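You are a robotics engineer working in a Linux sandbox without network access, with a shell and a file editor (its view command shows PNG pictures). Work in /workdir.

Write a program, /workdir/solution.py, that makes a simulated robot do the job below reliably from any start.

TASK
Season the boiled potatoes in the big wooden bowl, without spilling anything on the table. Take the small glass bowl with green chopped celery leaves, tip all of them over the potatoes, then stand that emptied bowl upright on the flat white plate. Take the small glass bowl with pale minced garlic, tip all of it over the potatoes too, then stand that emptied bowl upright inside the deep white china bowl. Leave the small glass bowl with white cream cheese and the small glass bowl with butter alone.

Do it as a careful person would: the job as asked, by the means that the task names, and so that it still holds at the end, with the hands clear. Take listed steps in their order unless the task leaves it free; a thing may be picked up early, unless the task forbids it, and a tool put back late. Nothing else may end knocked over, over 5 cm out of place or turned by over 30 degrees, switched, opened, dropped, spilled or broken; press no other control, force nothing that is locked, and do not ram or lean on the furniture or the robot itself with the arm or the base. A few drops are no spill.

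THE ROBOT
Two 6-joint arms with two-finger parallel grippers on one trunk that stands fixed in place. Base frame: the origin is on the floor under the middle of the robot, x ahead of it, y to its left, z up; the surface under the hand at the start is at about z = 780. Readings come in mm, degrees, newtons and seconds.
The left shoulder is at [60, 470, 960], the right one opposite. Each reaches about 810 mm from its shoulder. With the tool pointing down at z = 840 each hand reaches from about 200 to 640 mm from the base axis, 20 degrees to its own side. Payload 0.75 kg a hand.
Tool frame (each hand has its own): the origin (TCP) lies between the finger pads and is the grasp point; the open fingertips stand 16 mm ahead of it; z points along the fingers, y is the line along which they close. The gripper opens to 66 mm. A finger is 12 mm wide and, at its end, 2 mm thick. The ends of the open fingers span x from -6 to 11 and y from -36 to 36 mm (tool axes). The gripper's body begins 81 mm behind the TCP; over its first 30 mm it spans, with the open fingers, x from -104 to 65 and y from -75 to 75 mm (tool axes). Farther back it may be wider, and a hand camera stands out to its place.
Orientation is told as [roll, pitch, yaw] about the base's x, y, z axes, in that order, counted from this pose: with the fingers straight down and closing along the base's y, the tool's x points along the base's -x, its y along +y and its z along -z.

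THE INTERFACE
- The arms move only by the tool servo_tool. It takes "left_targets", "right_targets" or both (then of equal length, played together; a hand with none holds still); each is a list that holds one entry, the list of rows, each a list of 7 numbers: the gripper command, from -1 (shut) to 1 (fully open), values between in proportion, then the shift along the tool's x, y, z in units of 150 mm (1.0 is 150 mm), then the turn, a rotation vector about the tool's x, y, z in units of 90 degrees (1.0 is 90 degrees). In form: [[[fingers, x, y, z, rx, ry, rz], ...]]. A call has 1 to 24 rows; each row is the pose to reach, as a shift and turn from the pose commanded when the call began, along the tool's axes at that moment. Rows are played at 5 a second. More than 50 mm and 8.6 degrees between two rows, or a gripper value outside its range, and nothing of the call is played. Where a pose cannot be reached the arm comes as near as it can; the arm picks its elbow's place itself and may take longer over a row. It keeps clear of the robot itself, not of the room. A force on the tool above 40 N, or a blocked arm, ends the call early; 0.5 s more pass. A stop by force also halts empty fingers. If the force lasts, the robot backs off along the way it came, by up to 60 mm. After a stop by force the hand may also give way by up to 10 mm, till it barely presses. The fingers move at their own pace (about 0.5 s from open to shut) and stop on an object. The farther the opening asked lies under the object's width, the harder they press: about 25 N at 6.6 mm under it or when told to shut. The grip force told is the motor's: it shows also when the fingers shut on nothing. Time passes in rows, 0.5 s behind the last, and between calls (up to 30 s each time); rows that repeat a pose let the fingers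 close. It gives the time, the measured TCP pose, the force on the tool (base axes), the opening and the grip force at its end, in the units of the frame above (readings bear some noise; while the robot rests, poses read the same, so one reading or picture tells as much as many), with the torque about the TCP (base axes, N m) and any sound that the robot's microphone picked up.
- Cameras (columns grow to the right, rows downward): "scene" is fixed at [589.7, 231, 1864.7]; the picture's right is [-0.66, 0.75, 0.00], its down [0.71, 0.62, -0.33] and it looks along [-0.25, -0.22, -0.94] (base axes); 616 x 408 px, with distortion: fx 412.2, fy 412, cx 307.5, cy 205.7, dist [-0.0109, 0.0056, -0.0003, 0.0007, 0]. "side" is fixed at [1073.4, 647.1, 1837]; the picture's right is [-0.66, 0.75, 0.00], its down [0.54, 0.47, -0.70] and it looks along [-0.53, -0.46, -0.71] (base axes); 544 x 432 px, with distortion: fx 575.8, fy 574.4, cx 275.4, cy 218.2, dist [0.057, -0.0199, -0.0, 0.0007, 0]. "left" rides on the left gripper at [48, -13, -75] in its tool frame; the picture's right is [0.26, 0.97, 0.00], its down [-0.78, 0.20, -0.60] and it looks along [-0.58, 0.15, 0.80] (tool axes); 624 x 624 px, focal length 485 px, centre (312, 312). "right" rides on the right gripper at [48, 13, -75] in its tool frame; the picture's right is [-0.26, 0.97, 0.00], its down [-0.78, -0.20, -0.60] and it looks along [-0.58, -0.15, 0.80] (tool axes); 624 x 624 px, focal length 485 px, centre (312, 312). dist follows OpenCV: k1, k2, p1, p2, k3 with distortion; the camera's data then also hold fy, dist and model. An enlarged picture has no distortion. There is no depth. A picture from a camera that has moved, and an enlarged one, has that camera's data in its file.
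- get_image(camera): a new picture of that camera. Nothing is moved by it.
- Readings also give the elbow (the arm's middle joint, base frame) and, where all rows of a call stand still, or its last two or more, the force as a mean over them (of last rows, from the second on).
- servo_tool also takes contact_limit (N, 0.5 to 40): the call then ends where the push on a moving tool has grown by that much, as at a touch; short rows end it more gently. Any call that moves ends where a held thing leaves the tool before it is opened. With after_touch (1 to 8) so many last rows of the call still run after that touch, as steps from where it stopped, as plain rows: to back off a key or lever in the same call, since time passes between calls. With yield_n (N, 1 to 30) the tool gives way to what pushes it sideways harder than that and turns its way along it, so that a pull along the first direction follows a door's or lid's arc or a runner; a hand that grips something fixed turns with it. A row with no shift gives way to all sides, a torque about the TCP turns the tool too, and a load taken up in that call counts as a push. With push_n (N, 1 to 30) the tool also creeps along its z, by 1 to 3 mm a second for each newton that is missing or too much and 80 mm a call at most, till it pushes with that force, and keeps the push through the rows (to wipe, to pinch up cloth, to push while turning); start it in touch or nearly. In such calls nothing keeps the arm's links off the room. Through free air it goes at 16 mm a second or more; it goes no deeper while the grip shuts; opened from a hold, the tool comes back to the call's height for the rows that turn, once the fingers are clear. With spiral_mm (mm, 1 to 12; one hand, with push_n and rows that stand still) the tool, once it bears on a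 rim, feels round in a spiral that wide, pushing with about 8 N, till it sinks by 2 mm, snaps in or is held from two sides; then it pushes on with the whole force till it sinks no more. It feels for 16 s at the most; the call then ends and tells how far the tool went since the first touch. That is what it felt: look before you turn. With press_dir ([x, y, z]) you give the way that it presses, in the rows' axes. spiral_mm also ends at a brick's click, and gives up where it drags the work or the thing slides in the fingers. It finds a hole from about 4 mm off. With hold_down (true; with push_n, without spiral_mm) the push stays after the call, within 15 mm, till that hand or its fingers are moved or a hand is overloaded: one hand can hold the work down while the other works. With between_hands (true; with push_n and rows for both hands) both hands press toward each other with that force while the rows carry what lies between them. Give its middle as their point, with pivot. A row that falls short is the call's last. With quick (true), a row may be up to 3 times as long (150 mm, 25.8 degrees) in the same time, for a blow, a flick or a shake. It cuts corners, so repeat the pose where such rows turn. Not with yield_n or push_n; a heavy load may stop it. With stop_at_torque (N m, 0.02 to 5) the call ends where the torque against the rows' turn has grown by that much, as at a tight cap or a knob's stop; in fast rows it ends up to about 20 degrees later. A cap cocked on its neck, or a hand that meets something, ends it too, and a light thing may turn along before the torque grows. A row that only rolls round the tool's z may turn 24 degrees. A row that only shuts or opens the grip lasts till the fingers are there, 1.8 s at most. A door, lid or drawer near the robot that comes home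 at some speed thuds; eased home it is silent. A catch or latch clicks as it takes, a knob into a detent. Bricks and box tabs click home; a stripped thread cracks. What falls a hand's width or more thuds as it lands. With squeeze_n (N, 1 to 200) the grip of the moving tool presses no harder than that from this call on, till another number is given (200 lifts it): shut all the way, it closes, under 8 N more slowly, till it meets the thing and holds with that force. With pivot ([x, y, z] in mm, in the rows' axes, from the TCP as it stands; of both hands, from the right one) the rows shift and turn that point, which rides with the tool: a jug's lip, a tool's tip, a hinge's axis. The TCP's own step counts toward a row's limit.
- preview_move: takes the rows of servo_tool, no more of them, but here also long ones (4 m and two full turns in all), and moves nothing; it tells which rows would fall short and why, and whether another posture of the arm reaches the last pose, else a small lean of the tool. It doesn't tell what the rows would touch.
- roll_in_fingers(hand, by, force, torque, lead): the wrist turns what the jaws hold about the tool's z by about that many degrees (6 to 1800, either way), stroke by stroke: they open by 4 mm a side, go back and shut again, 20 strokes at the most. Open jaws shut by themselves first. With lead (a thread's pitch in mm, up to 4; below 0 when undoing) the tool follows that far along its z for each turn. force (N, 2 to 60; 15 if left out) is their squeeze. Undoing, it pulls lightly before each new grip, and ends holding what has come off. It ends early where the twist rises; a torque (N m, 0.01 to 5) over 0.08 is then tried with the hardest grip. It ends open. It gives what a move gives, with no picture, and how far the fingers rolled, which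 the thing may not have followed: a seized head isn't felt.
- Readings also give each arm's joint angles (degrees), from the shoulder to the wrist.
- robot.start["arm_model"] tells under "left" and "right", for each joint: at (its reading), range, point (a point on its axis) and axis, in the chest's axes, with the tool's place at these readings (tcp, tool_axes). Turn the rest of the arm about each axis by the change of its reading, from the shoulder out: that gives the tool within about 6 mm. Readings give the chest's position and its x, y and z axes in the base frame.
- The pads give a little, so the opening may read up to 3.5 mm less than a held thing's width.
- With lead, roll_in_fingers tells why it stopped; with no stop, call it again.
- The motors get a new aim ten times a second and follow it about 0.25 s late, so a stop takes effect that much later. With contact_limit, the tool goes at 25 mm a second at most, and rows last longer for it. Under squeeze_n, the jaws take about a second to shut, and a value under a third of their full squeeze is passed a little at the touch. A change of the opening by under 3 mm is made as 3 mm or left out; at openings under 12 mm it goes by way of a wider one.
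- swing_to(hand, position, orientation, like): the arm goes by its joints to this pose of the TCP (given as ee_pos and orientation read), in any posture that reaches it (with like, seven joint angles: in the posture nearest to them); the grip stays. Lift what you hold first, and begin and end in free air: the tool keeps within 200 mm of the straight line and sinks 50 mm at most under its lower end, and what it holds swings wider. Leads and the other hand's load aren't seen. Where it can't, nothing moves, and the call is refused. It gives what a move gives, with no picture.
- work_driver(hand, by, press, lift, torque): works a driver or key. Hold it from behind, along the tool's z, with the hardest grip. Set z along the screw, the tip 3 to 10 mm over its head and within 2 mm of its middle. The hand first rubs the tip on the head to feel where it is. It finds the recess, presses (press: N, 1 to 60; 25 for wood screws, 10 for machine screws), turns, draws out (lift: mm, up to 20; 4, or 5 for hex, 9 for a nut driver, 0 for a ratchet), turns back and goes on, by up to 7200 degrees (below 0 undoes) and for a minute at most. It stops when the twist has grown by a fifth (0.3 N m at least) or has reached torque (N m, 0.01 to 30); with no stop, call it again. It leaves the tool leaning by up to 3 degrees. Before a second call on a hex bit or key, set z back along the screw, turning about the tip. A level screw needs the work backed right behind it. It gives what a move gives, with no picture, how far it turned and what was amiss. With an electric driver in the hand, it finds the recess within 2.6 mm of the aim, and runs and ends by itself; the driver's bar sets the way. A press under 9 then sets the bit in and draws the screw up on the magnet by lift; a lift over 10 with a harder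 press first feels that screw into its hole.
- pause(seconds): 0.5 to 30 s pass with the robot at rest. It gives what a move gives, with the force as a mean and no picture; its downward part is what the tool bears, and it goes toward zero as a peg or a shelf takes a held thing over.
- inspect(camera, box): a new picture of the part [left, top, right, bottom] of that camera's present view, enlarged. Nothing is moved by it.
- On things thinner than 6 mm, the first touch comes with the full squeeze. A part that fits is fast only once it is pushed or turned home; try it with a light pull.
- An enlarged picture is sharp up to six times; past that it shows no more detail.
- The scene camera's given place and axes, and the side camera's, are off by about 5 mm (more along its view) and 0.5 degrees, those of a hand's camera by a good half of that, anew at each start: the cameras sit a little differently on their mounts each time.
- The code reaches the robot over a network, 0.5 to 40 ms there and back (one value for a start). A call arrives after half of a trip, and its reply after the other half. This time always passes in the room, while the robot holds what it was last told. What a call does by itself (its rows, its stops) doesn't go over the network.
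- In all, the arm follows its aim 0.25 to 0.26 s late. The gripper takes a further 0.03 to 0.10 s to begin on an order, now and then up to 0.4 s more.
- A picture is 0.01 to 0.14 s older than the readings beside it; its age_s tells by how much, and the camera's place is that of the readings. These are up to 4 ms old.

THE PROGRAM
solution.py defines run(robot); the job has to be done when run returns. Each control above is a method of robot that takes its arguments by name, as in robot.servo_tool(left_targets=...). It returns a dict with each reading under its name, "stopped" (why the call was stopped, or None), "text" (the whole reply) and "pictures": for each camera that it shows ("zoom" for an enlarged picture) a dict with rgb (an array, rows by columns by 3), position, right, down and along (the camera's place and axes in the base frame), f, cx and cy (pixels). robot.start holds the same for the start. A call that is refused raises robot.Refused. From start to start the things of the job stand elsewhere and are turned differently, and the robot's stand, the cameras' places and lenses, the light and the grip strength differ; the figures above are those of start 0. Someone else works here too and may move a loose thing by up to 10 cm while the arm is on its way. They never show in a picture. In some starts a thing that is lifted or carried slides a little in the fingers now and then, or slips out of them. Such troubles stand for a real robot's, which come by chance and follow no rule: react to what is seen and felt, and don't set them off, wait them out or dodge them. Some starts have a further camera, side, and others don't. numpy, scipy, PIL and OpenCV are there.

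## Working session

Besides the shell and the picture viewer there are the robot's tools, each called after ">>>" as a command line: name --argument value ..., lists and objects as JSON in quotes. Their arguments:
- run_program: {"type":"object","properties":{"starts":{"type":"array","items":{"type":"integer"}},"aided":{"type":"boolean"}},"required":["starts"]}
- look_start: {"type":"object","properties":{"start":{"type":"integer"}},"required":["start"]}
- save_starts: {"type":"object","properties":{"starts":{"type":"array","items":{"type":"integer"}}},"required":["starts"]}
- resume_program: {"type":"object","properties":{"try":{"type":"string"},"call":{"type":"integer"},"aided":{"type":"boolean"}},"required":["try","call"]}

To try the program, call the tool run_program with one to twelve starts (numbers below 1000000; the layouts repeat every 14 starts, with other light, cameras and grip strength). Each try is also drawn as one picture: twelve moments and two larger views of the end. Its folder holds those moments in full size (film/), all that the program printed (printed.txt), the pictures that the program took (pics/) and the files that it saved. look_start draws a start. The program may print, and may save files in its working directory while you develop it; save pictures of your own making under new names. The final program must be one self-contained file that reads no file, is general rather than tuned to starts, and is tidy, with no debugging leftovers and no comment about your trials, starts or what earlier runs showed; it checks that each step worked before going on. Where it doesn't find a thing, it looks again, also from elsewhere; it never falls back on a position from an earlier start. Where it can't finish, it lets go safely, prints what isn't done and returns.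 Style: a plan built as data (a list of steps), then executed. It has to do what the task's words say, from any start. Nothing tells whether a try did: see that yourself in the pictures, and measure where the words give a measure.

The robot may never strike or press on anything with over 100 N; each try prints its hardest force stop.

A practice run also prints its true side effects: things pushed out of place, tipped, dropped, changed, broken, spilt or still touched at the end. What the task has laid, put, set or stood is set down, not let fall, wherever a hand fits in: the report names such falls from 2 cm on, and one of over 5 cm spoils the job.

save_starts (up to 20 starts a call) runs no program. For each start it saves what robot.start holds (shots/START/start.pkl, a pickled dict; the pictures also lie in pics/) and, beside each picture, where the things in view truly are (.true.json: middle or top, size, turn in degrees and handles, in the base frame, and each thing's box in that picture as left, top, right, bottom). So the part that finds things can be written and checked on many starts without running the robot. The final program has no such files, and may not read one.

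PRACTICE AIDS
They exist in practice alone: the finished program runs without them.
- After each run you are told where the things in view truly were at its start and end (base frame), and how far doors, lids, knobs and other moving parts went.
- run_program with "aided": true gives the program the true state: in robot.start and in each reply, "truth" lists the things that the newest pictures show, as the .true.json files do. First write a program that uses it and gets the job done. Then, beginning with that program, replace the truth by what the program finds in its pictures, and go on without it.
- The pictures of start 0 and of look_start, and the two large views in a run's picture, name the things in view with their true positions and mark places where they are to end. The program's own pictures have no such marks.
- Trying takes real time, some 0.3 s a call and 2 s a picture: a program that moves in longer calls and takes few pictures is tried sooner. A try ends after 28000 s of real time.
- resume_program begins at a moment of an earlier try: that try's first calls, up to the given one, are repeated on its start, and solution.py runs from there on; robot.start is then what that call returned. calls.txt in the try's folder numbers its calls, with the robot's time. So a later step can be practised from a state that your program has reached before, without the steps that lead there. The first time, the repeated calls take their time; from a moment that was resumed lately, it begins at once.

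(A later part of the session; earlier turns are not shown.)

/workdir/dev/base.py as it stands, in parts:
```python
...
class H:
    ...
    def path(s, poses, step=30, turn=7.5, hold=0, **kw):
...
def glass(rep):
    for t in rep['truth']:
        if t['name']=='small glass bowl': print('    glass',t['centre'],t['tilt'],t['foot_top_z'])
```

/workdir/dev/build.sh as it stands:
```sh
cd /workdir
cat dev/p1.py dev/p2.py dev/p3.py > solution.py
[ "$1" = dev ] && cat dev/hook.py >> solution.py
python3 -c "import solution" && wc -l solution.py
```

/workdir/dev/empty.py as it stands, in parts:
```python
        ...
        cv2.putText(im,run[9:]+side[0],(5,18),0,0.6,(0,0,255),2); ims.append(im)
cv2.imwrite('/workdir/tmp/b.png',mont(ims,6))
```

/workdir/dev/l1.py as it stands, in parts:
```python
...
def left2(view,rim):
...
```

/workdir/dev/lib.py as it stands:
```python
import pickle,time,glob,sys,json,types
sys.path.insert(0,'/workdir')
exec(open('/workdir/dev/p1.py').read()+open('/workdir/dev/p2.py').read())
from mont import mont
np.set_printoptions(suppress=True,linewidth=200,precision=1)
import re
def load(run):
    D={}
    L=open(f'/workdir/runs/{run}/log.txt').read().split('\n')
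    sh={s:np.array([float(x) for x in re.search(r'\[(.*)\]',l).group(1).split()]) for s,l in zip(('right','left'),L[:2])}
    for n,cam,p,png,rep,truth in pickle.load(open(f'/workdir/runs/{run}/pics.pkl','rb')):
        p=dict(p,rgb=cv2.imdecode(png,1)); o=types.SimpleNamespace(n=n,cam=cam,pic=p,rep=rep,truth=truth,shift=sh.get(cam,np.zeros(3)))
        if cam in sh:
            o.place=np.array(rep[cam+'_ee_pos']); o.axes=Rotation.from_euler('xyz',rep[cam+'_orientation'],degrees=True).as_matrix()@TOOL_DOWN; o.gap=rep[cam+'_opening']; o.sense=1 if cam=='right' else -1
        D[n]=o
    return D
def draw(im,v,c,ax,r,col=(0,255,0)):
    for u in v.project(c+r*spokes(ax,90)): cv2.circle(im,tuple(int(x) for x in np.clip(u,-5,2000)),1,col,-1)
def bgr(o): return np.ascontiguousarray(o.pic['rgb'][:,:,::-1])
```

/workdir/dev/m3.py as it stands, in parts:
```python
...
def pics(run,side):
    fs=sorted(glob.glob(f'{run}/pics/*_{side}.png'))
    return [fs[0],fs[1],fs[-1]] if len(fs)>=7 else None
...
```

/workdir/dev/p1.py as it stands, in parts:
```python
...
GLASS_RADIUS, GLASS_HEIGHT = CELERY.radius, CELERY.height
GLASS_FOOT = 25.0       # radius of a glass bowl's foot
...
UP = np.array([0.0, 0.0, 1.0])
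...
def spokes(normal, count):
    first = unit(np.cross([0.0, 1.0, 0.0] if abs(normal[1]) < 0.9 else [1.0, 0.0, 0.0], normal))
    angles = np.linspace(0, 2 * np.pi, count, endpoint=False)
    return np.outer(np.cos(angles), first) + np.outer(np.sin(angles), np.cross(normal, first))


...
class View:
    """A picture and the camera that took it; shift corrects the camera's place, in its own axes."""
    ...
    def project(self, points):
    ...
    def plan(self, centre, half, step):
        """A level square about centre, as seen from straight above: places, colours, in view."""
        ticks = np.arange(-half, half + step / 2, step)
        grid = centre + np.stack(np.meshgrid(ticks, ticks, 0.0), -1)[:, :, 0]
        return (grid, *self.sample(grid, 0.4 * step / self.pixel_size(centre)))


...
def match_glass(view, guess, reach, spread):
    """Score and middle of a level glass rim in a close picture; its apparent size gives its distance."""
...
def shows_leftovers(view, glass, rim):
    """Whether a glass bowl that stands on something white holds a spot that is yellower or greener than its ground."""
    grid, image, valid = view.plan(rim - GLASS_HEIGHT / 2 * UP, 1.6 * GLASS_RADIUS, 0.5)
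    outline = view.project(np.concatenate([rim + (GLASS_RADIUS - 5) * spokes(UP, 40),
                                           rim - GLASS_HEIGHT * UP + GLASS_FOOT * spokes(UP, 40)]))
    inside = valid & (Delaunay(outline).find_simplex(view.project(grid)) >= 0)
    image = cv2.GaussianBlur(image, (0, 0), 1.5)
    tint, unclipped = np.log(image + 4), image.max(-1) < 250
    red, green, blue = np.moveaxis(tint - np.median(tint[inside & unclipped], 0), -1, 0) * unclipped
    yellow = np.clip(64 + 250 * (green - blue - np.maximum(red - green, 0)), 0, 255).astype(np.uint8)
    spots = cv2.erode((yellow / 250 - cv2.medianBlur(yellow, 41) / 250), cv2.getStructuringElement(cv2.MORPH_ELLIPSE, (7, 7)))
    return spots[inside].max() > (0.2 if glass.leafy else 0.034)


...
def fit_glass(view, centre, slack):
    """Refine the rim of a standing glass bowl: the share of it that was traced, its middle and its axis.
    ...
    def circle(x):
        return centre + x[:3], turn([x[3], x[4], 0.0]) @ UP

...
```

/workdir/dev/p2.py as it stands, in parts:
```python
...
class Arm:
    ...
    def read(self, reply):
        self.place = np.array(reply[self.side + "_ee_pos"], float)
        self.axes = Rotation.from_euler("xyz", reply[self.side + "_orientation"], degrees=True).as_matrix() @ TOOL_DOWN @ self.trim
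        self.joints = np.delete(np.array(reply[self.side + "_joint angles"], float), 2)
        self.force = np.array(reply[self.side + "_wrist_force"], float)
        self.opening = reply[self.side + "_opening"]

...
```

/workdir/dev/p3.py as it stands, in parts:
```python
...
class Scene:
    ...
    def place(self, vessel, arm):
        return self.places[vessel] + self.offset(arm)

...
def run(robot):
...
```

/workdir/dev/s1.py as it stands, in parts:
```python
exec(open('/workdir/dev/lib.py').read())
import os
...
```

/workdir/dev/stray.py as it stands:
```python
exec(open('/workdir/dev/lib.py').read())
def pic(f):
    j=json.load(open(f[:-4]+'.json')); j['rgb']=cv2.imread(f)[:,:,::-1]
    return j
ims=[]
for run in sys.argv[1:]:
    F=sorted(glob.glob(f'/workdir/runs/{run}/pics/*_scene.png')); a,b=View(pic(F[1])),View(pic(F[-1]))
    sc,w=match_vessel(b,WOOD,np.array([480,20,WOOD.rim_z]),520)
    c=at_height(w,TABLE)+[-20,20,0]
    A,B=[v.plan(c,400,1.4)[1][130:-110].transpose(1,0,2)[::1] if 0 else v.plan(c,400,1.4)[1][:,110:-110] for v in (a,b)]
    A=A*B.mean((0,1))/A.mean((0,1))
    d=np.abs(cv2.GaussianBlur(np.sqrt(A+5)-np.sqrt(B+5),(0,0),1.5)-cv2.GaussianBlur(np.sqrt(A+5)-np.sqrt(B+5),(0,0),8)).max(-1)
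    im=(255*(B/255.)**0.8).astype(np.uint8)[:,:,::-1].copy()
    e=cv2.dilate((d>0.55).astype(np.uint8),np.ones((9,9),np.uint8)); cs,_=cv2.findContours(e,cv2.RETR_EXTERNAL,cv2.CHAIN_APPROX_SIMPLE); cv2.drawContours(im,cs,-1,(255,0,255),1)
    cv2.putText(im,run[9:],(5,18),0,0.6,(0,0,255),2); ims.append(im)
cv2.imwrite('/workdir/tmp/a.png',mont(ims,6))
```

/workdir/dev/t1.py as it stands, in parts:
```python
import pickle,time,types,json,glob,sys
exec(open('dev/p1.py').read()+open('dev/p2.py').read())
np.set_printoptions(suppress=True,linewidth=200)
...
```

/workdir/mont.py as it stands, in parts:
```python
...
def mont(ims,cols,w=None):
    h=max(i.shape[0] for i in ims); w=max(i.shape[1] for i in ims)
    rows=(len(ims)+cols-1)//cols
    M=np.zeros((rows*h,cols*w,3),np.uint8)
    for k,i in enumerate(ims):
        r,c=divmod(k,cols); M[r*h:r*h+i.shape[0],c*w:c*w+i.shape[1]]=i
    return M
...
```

```bash
cd /workdir && cat > dev/l5.py <<'E'
exec(open('/workdir/dev/lib.py').read())
import os
from multiprocessing import Pool
def item(name,v,g,leafy):
    sc,c=match_glass(v,g,35,0.12); sh,rim,ax=fit_glass(v,c,8.0)
    if sc<0.25 or sh<0.25: return None
    grid,image,valid=v.plan(rim-GLASS_HEIGHT/2*UP,1.6*GLASS_RADIUS,0.5)
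    M=[]
    for inset,drop in ((5,0),(11,0),(12,12),(15,20),(18.5,41)):
        outline=v.project(np.concatenate([rim-drop*UP+(GLASS_RADIUS-inset)*spokes(UP,40),rim-GLASS_HEIGHT*UP+GLASS_FOOT*spokes(UP,40)]))
        M.append(valid&(Delaunay(outline).find_simplex(v.project(grid))>=0))
    return name,leafy,image.astype(np.float16),M
def one(run):
    C=[]
    try:
        if os.path.exists(f'/workdir/runs/{run}/pics.pkl'):
            L=open(f'/workdir/runs/{run}/log.txt').read().split('\n')
            if not any('shows_leftovers' in l for l in L): return []
            D=load(run)
            for i,l in enumerate(L):
                if l.startswith('== stand'): garlic='garlic' in l
                if 'shows_leftovers' in l:
                    n=max(int(m.group(1)) for k in L[:i] for m in [re.match(r'\s+#(\d+) PIC',k)] if m); o=D[n]
                    g=[np.array([float(x) for x in re.search(r'\[([^\]]*)\]',k).group(1).split()]) for k in L[:i] if 'fit_glass' in k][-1]
                    C.append(item(run+'#%d'%n,View(o.pic,o.shift),g,not garlic))
        elif int(run[:3])>=78:
            for side in ('right','left'):
                f=sorted(glob.glob(f'/workdir/runs/{run}/pics/*_{side}.png'))[-1]
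                j=json.load(open(f[:-4]+'.json')); j['rgb']=cv2.imread(f)[:,:,::-1]; v=View(j)
                ray=np.array([(280-312)/485,(185-312)/485,1])@v.axes
                C.append(item(run+side[0],v,v.place+ray*(828-v.place[2])/ray[2],side=='right'))
    except Exception as e: pass
    return [c for c in C if c]
R=[r for r in sorted(os.listdir('/workdir/runs')) if r[:3].isdigit() and int(r[:3])>=16]
with Pool(os.cpu_count()) as p: C=sum(p.map(one,R,1),[])
pickle.dump(C,open('/workdir/tmp/left2.pkl','wb')); print(len(C))
E
nproc; time python3 dev/l5.py
cat > dev/l6.py <<'E'
exec(open('/workdir/dev/lib.py').read())
C=pickle.load(open('/workdir/tmp/left2.pkl','rb'))
def spots(image,inside):
    image = cv2.GaussianBlur(image.astype(np.float32), (0, 0), 1.5)
    tint, unclipped = np.log(image + 4), image.max(-1) < 250
    red, green, blue = np.moveaxis(tint - np.median(tint[inside & unclipped], 0), -1, 0) * unclipped
    yellow = np.clip(64 + 250 * (green - blue - np.maximum(red - green, 0)), 0, 255).astype(np.uint8)
    return cv2.erode((yellow / 250 - cv2.medianBlur(yellow, 41) / 250), cv2.getStructuringElement(cv2.MORPH_ELLIPSE, (7, 7)))*inside
ims=[]
for leafy in (False,True):
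    R=sorted([([round(float(spots(im,m).max()),3) for m in M],k) for k,(n,l,im,M) in enumerate(C) if l==leafy])[::-1]
    print(leafy,len(R))
    for s,k in R[:18 if not leafy else 12]:
        n,l,im,M=C[k]; print(n,s); sp=spots(im,M[0]); y,x=np.unravel_index(sp.argmax(),sp.shape)
        I=np.ascontiguousarray(im.astype(np.uint8)[:,:,::-1]); cv2.circle(I,(int(x),int(y)),22,(255,0,255),1)
        cv2.drawContours(I,cv2.findContours(M[3].astype(np.uint8),0,2)[0],-1,(255,128,0),1)
        cv2.putText(I,'%s %.3f'%(n.replace('_start','/'),s[0]),(2,14),0,0.5,(0,0,255),1); ims.append(I)
cv2.imwrite('/workdir/tmp/b.png',mont(ims,6))
E
python3 dev/l6.py
```

```text
2
429
False 221
026_start31#130 [0.204, 0.204, 0.2, 0.2, 0.2]
026_start31#86 [0.188, 0.188, 0.184, 0.184, 0.188]
062_start53#100 [0.152, 0.148, 0.148, 0.148, 0.144]
062_start59#92 [0.144, 0.144, 0.144, 0.144, 0.144]
034_start44#93 [0.136, 0.136, 0.132, 0.132, 0.132]
066_start82#92 [0.116, 0.116, 0.112, 0.112, 0.112]
037_start22#152 [0.092, 0.092, 0.092, 0.092, 0.092]
034_start46#93 [0.092, 0.088, 0.088, 0.088, 0.068]
122_start174l [0.048, 0.016, 0.012, 0.008, 0.004]
065_start60#129 [0.04, 0.04, 0.04, 0.04, 0.04]
097_start145l [0.024, 0.012, 0.012, 0.012, 0.004]
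017_start32#252 [0.024, 0.012, 0.012, 0.008, 0.004]
017_start31#243 [0.024, 0.012, 0.012, 0.004, 0.004]
113_start159l [0.024, 0.008, 0.008, 0.008, 0.004]
065_start68#96 [0.02, 0.02, 0.02, 0.02, 0.008]
097_start140l [0.02, 0.02, 0.008, 0.008, 0.008]
064_start65#96 [0.02, 0.016, 0.016, 0.016, 0.008]
034_start43#127 [0.02, 0.016, 0.016, 0.012, 0.004]
True 208
110_start101r [1.016, 1.004, 0.976, 1.008, 0.732]
026_start20#46 [0.764, 0.764, 0.764, 0.76, 0.404]
017_start28#116 [0.544, 0.548, 0.436, 0.012, 0.008]
017_start28#168 [0.516, 0.516, 0.516, 0.516, 0.012]
026_start35#47 [0.436, 0.436, 0.436, 0.436, 0.436]
035_start0#63 [0.424, 0.424, 0.428, 0.424, 0.424]
042_start24#130 [0.092, 0.004, 0.004, 0.004, 0.004]
097_start139r [0.064, 0.004, 0.004, 0.004, 0.004]
094_start134r [0.056, 0.008, 0.004, 0.004, 0.004]
122_start173r [0.016, 0.016, 0.012, 0.012, 0.016]
122_start178r [0.016, 0.016, 0.012, 0.012, 0.012]
116_start165#55 [0.012, 0.012, 0.016, 0.012, 0.016]
real	2m58.288s
user	5m46.915s
sys	0m3.045s
```

View /workdir/tmp/b.png

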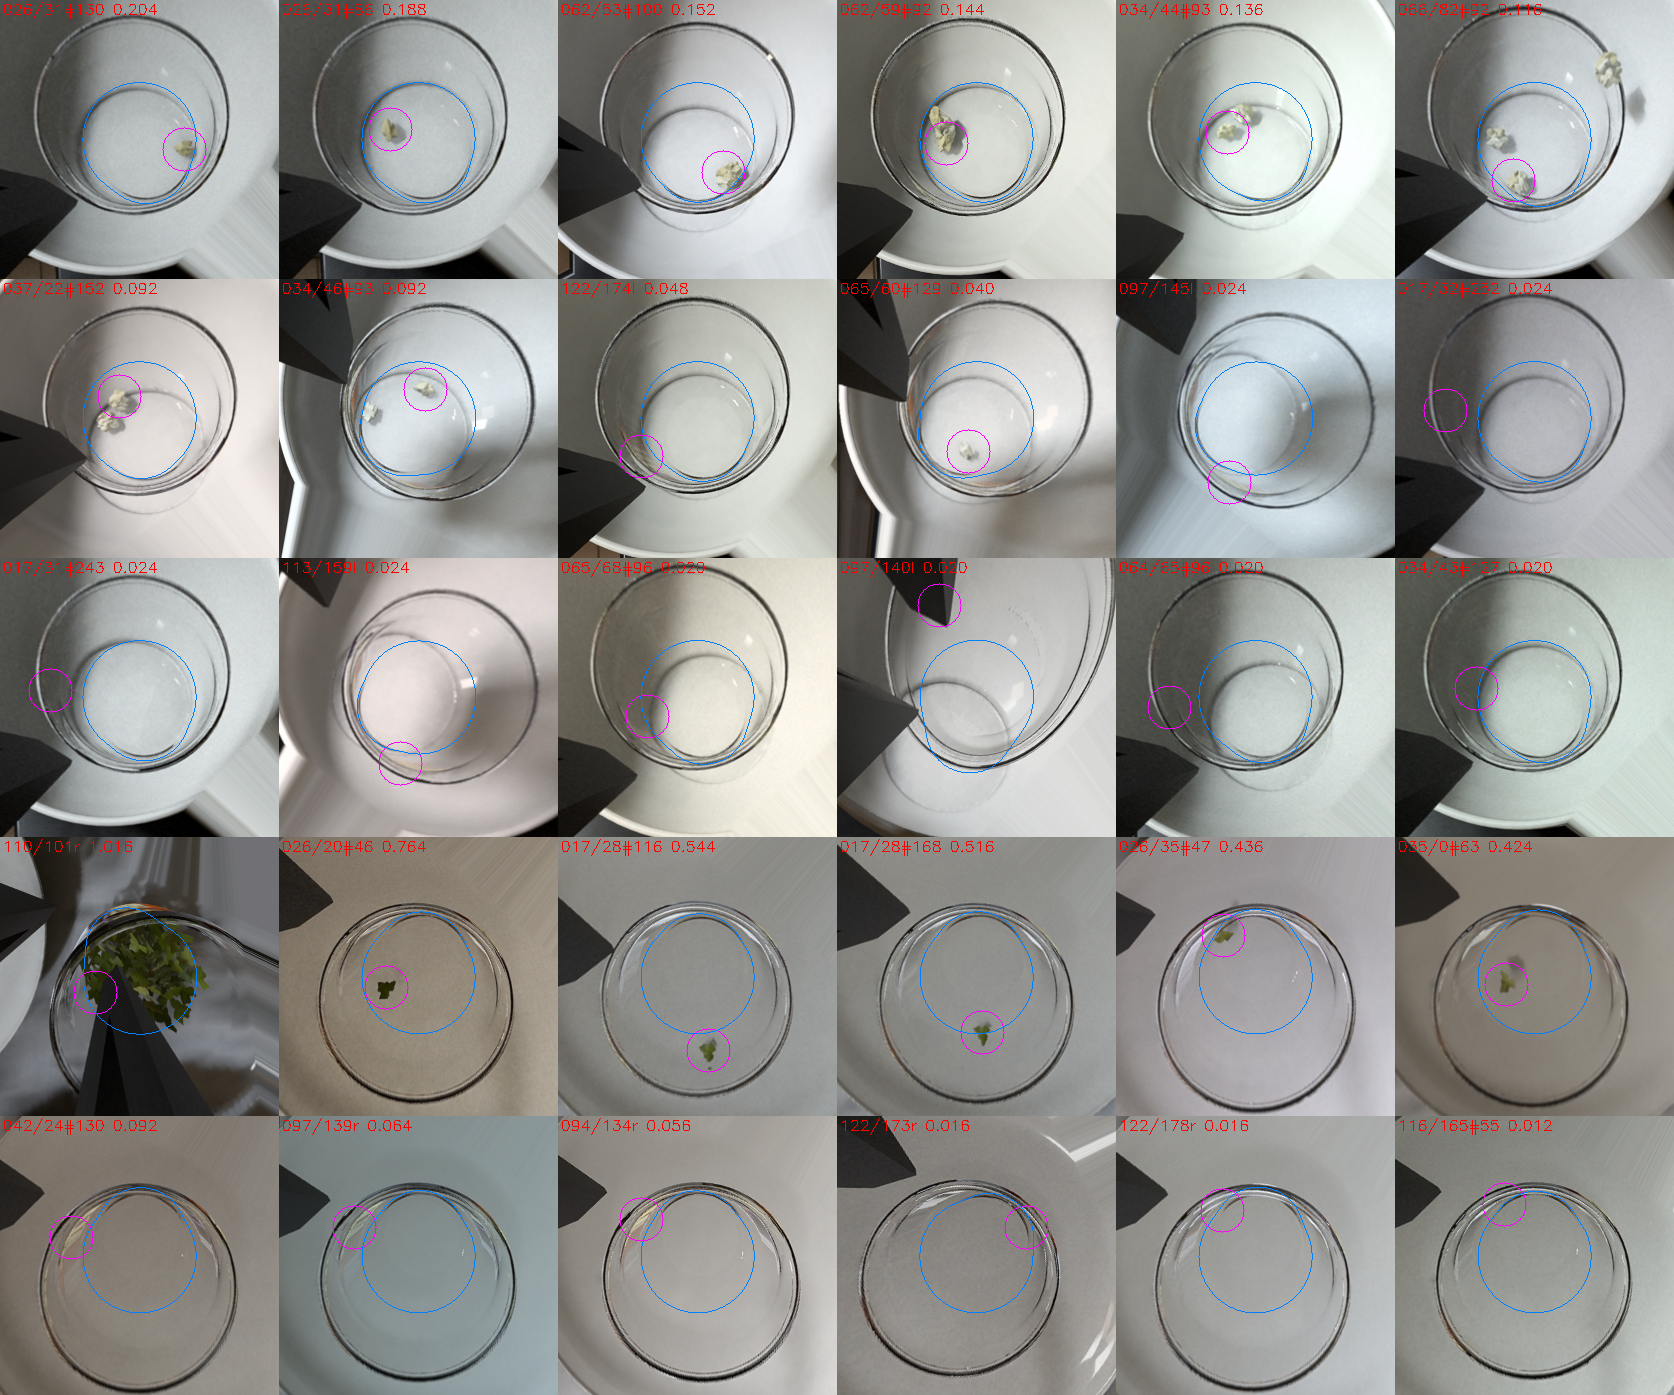

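```bash
cd /workdir && cp dev/p1.py dev/p1_122.py && python3 - <<'E'
s=open('dev/p1.py').read()
a='''    """Whether a glass bowl that stands on something white holds a spot that is yellower or greener than its ground."""
    grid, image, valid = view.plan(rim - GLASS_HEIGHT / 2 * UP, 1.6 * GLASS_RADIUS, 0.5)
    outline = view.project(np.concatenate([rim + (GLASS_RADIUS - 5) * spokes(UP, 40),
'''
b='''    """Whether a glass bowl that stands on something white holds a spot that is yellower or greener than its ground.
    Near the rim the wall mirrors the room in tints as faint as those of pale grains, so these are looked for farther in."""
    margin, least = (5, 0.2) if glass.leafy else (12, 0.034)
    grid, image, valid = view.plan(rim - GLASS_HEIGHT / 2 * UP, 1.6 * GLASS_RADIUS, 0.5)
    outline = view.project(np.concatenate([rim + (GLASS_RADIUS - margin) * spokes(UP, 40),
'''
assert a in s; s=s.replace(a,b)
a="    return spots[inside].max() > (0.2 if glass.leafy else 0.034)\n"
assert a in s; s=s.replace(a,"    return spots[inside].max() > least\n")
open('dev/p1.py','w').write(s)
E
R=$(cd runs; ls -d 122_*); cp tmp/a.png tmp/c.png; python3 dev/stray.py $R
```

```text
(no output)
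```

View /workdir/tmp/c.png

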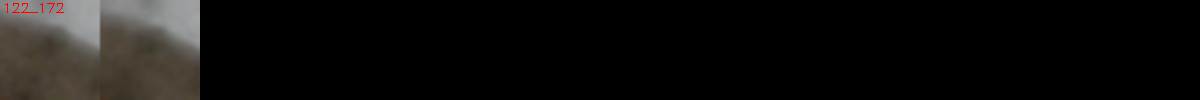

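View /workdir/tmp/a.png

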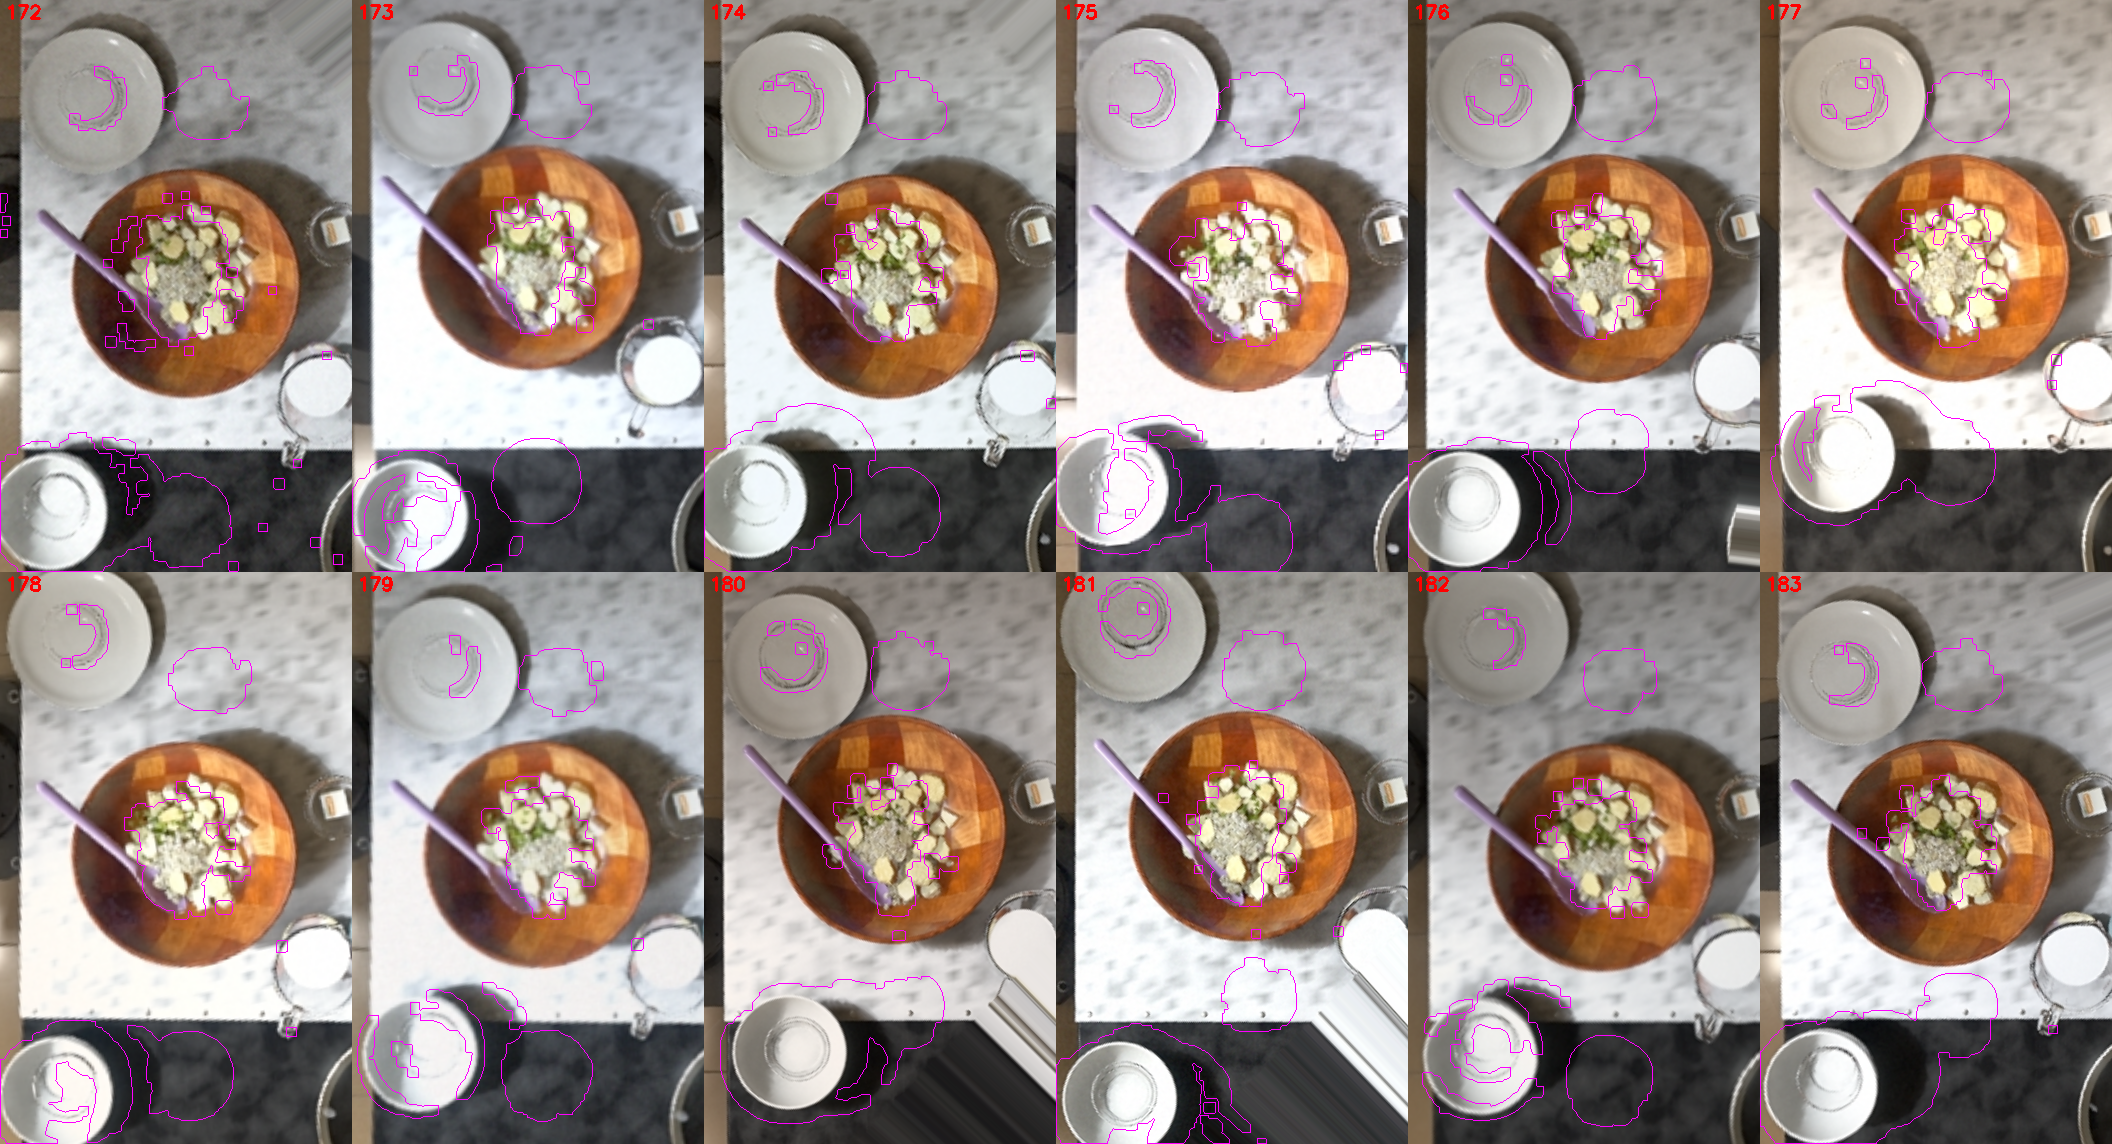

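```bash
cd /workdir && sh dev/build.sh && cp solution.py dev/final_123.py
```

```text
1184 solution.py
```

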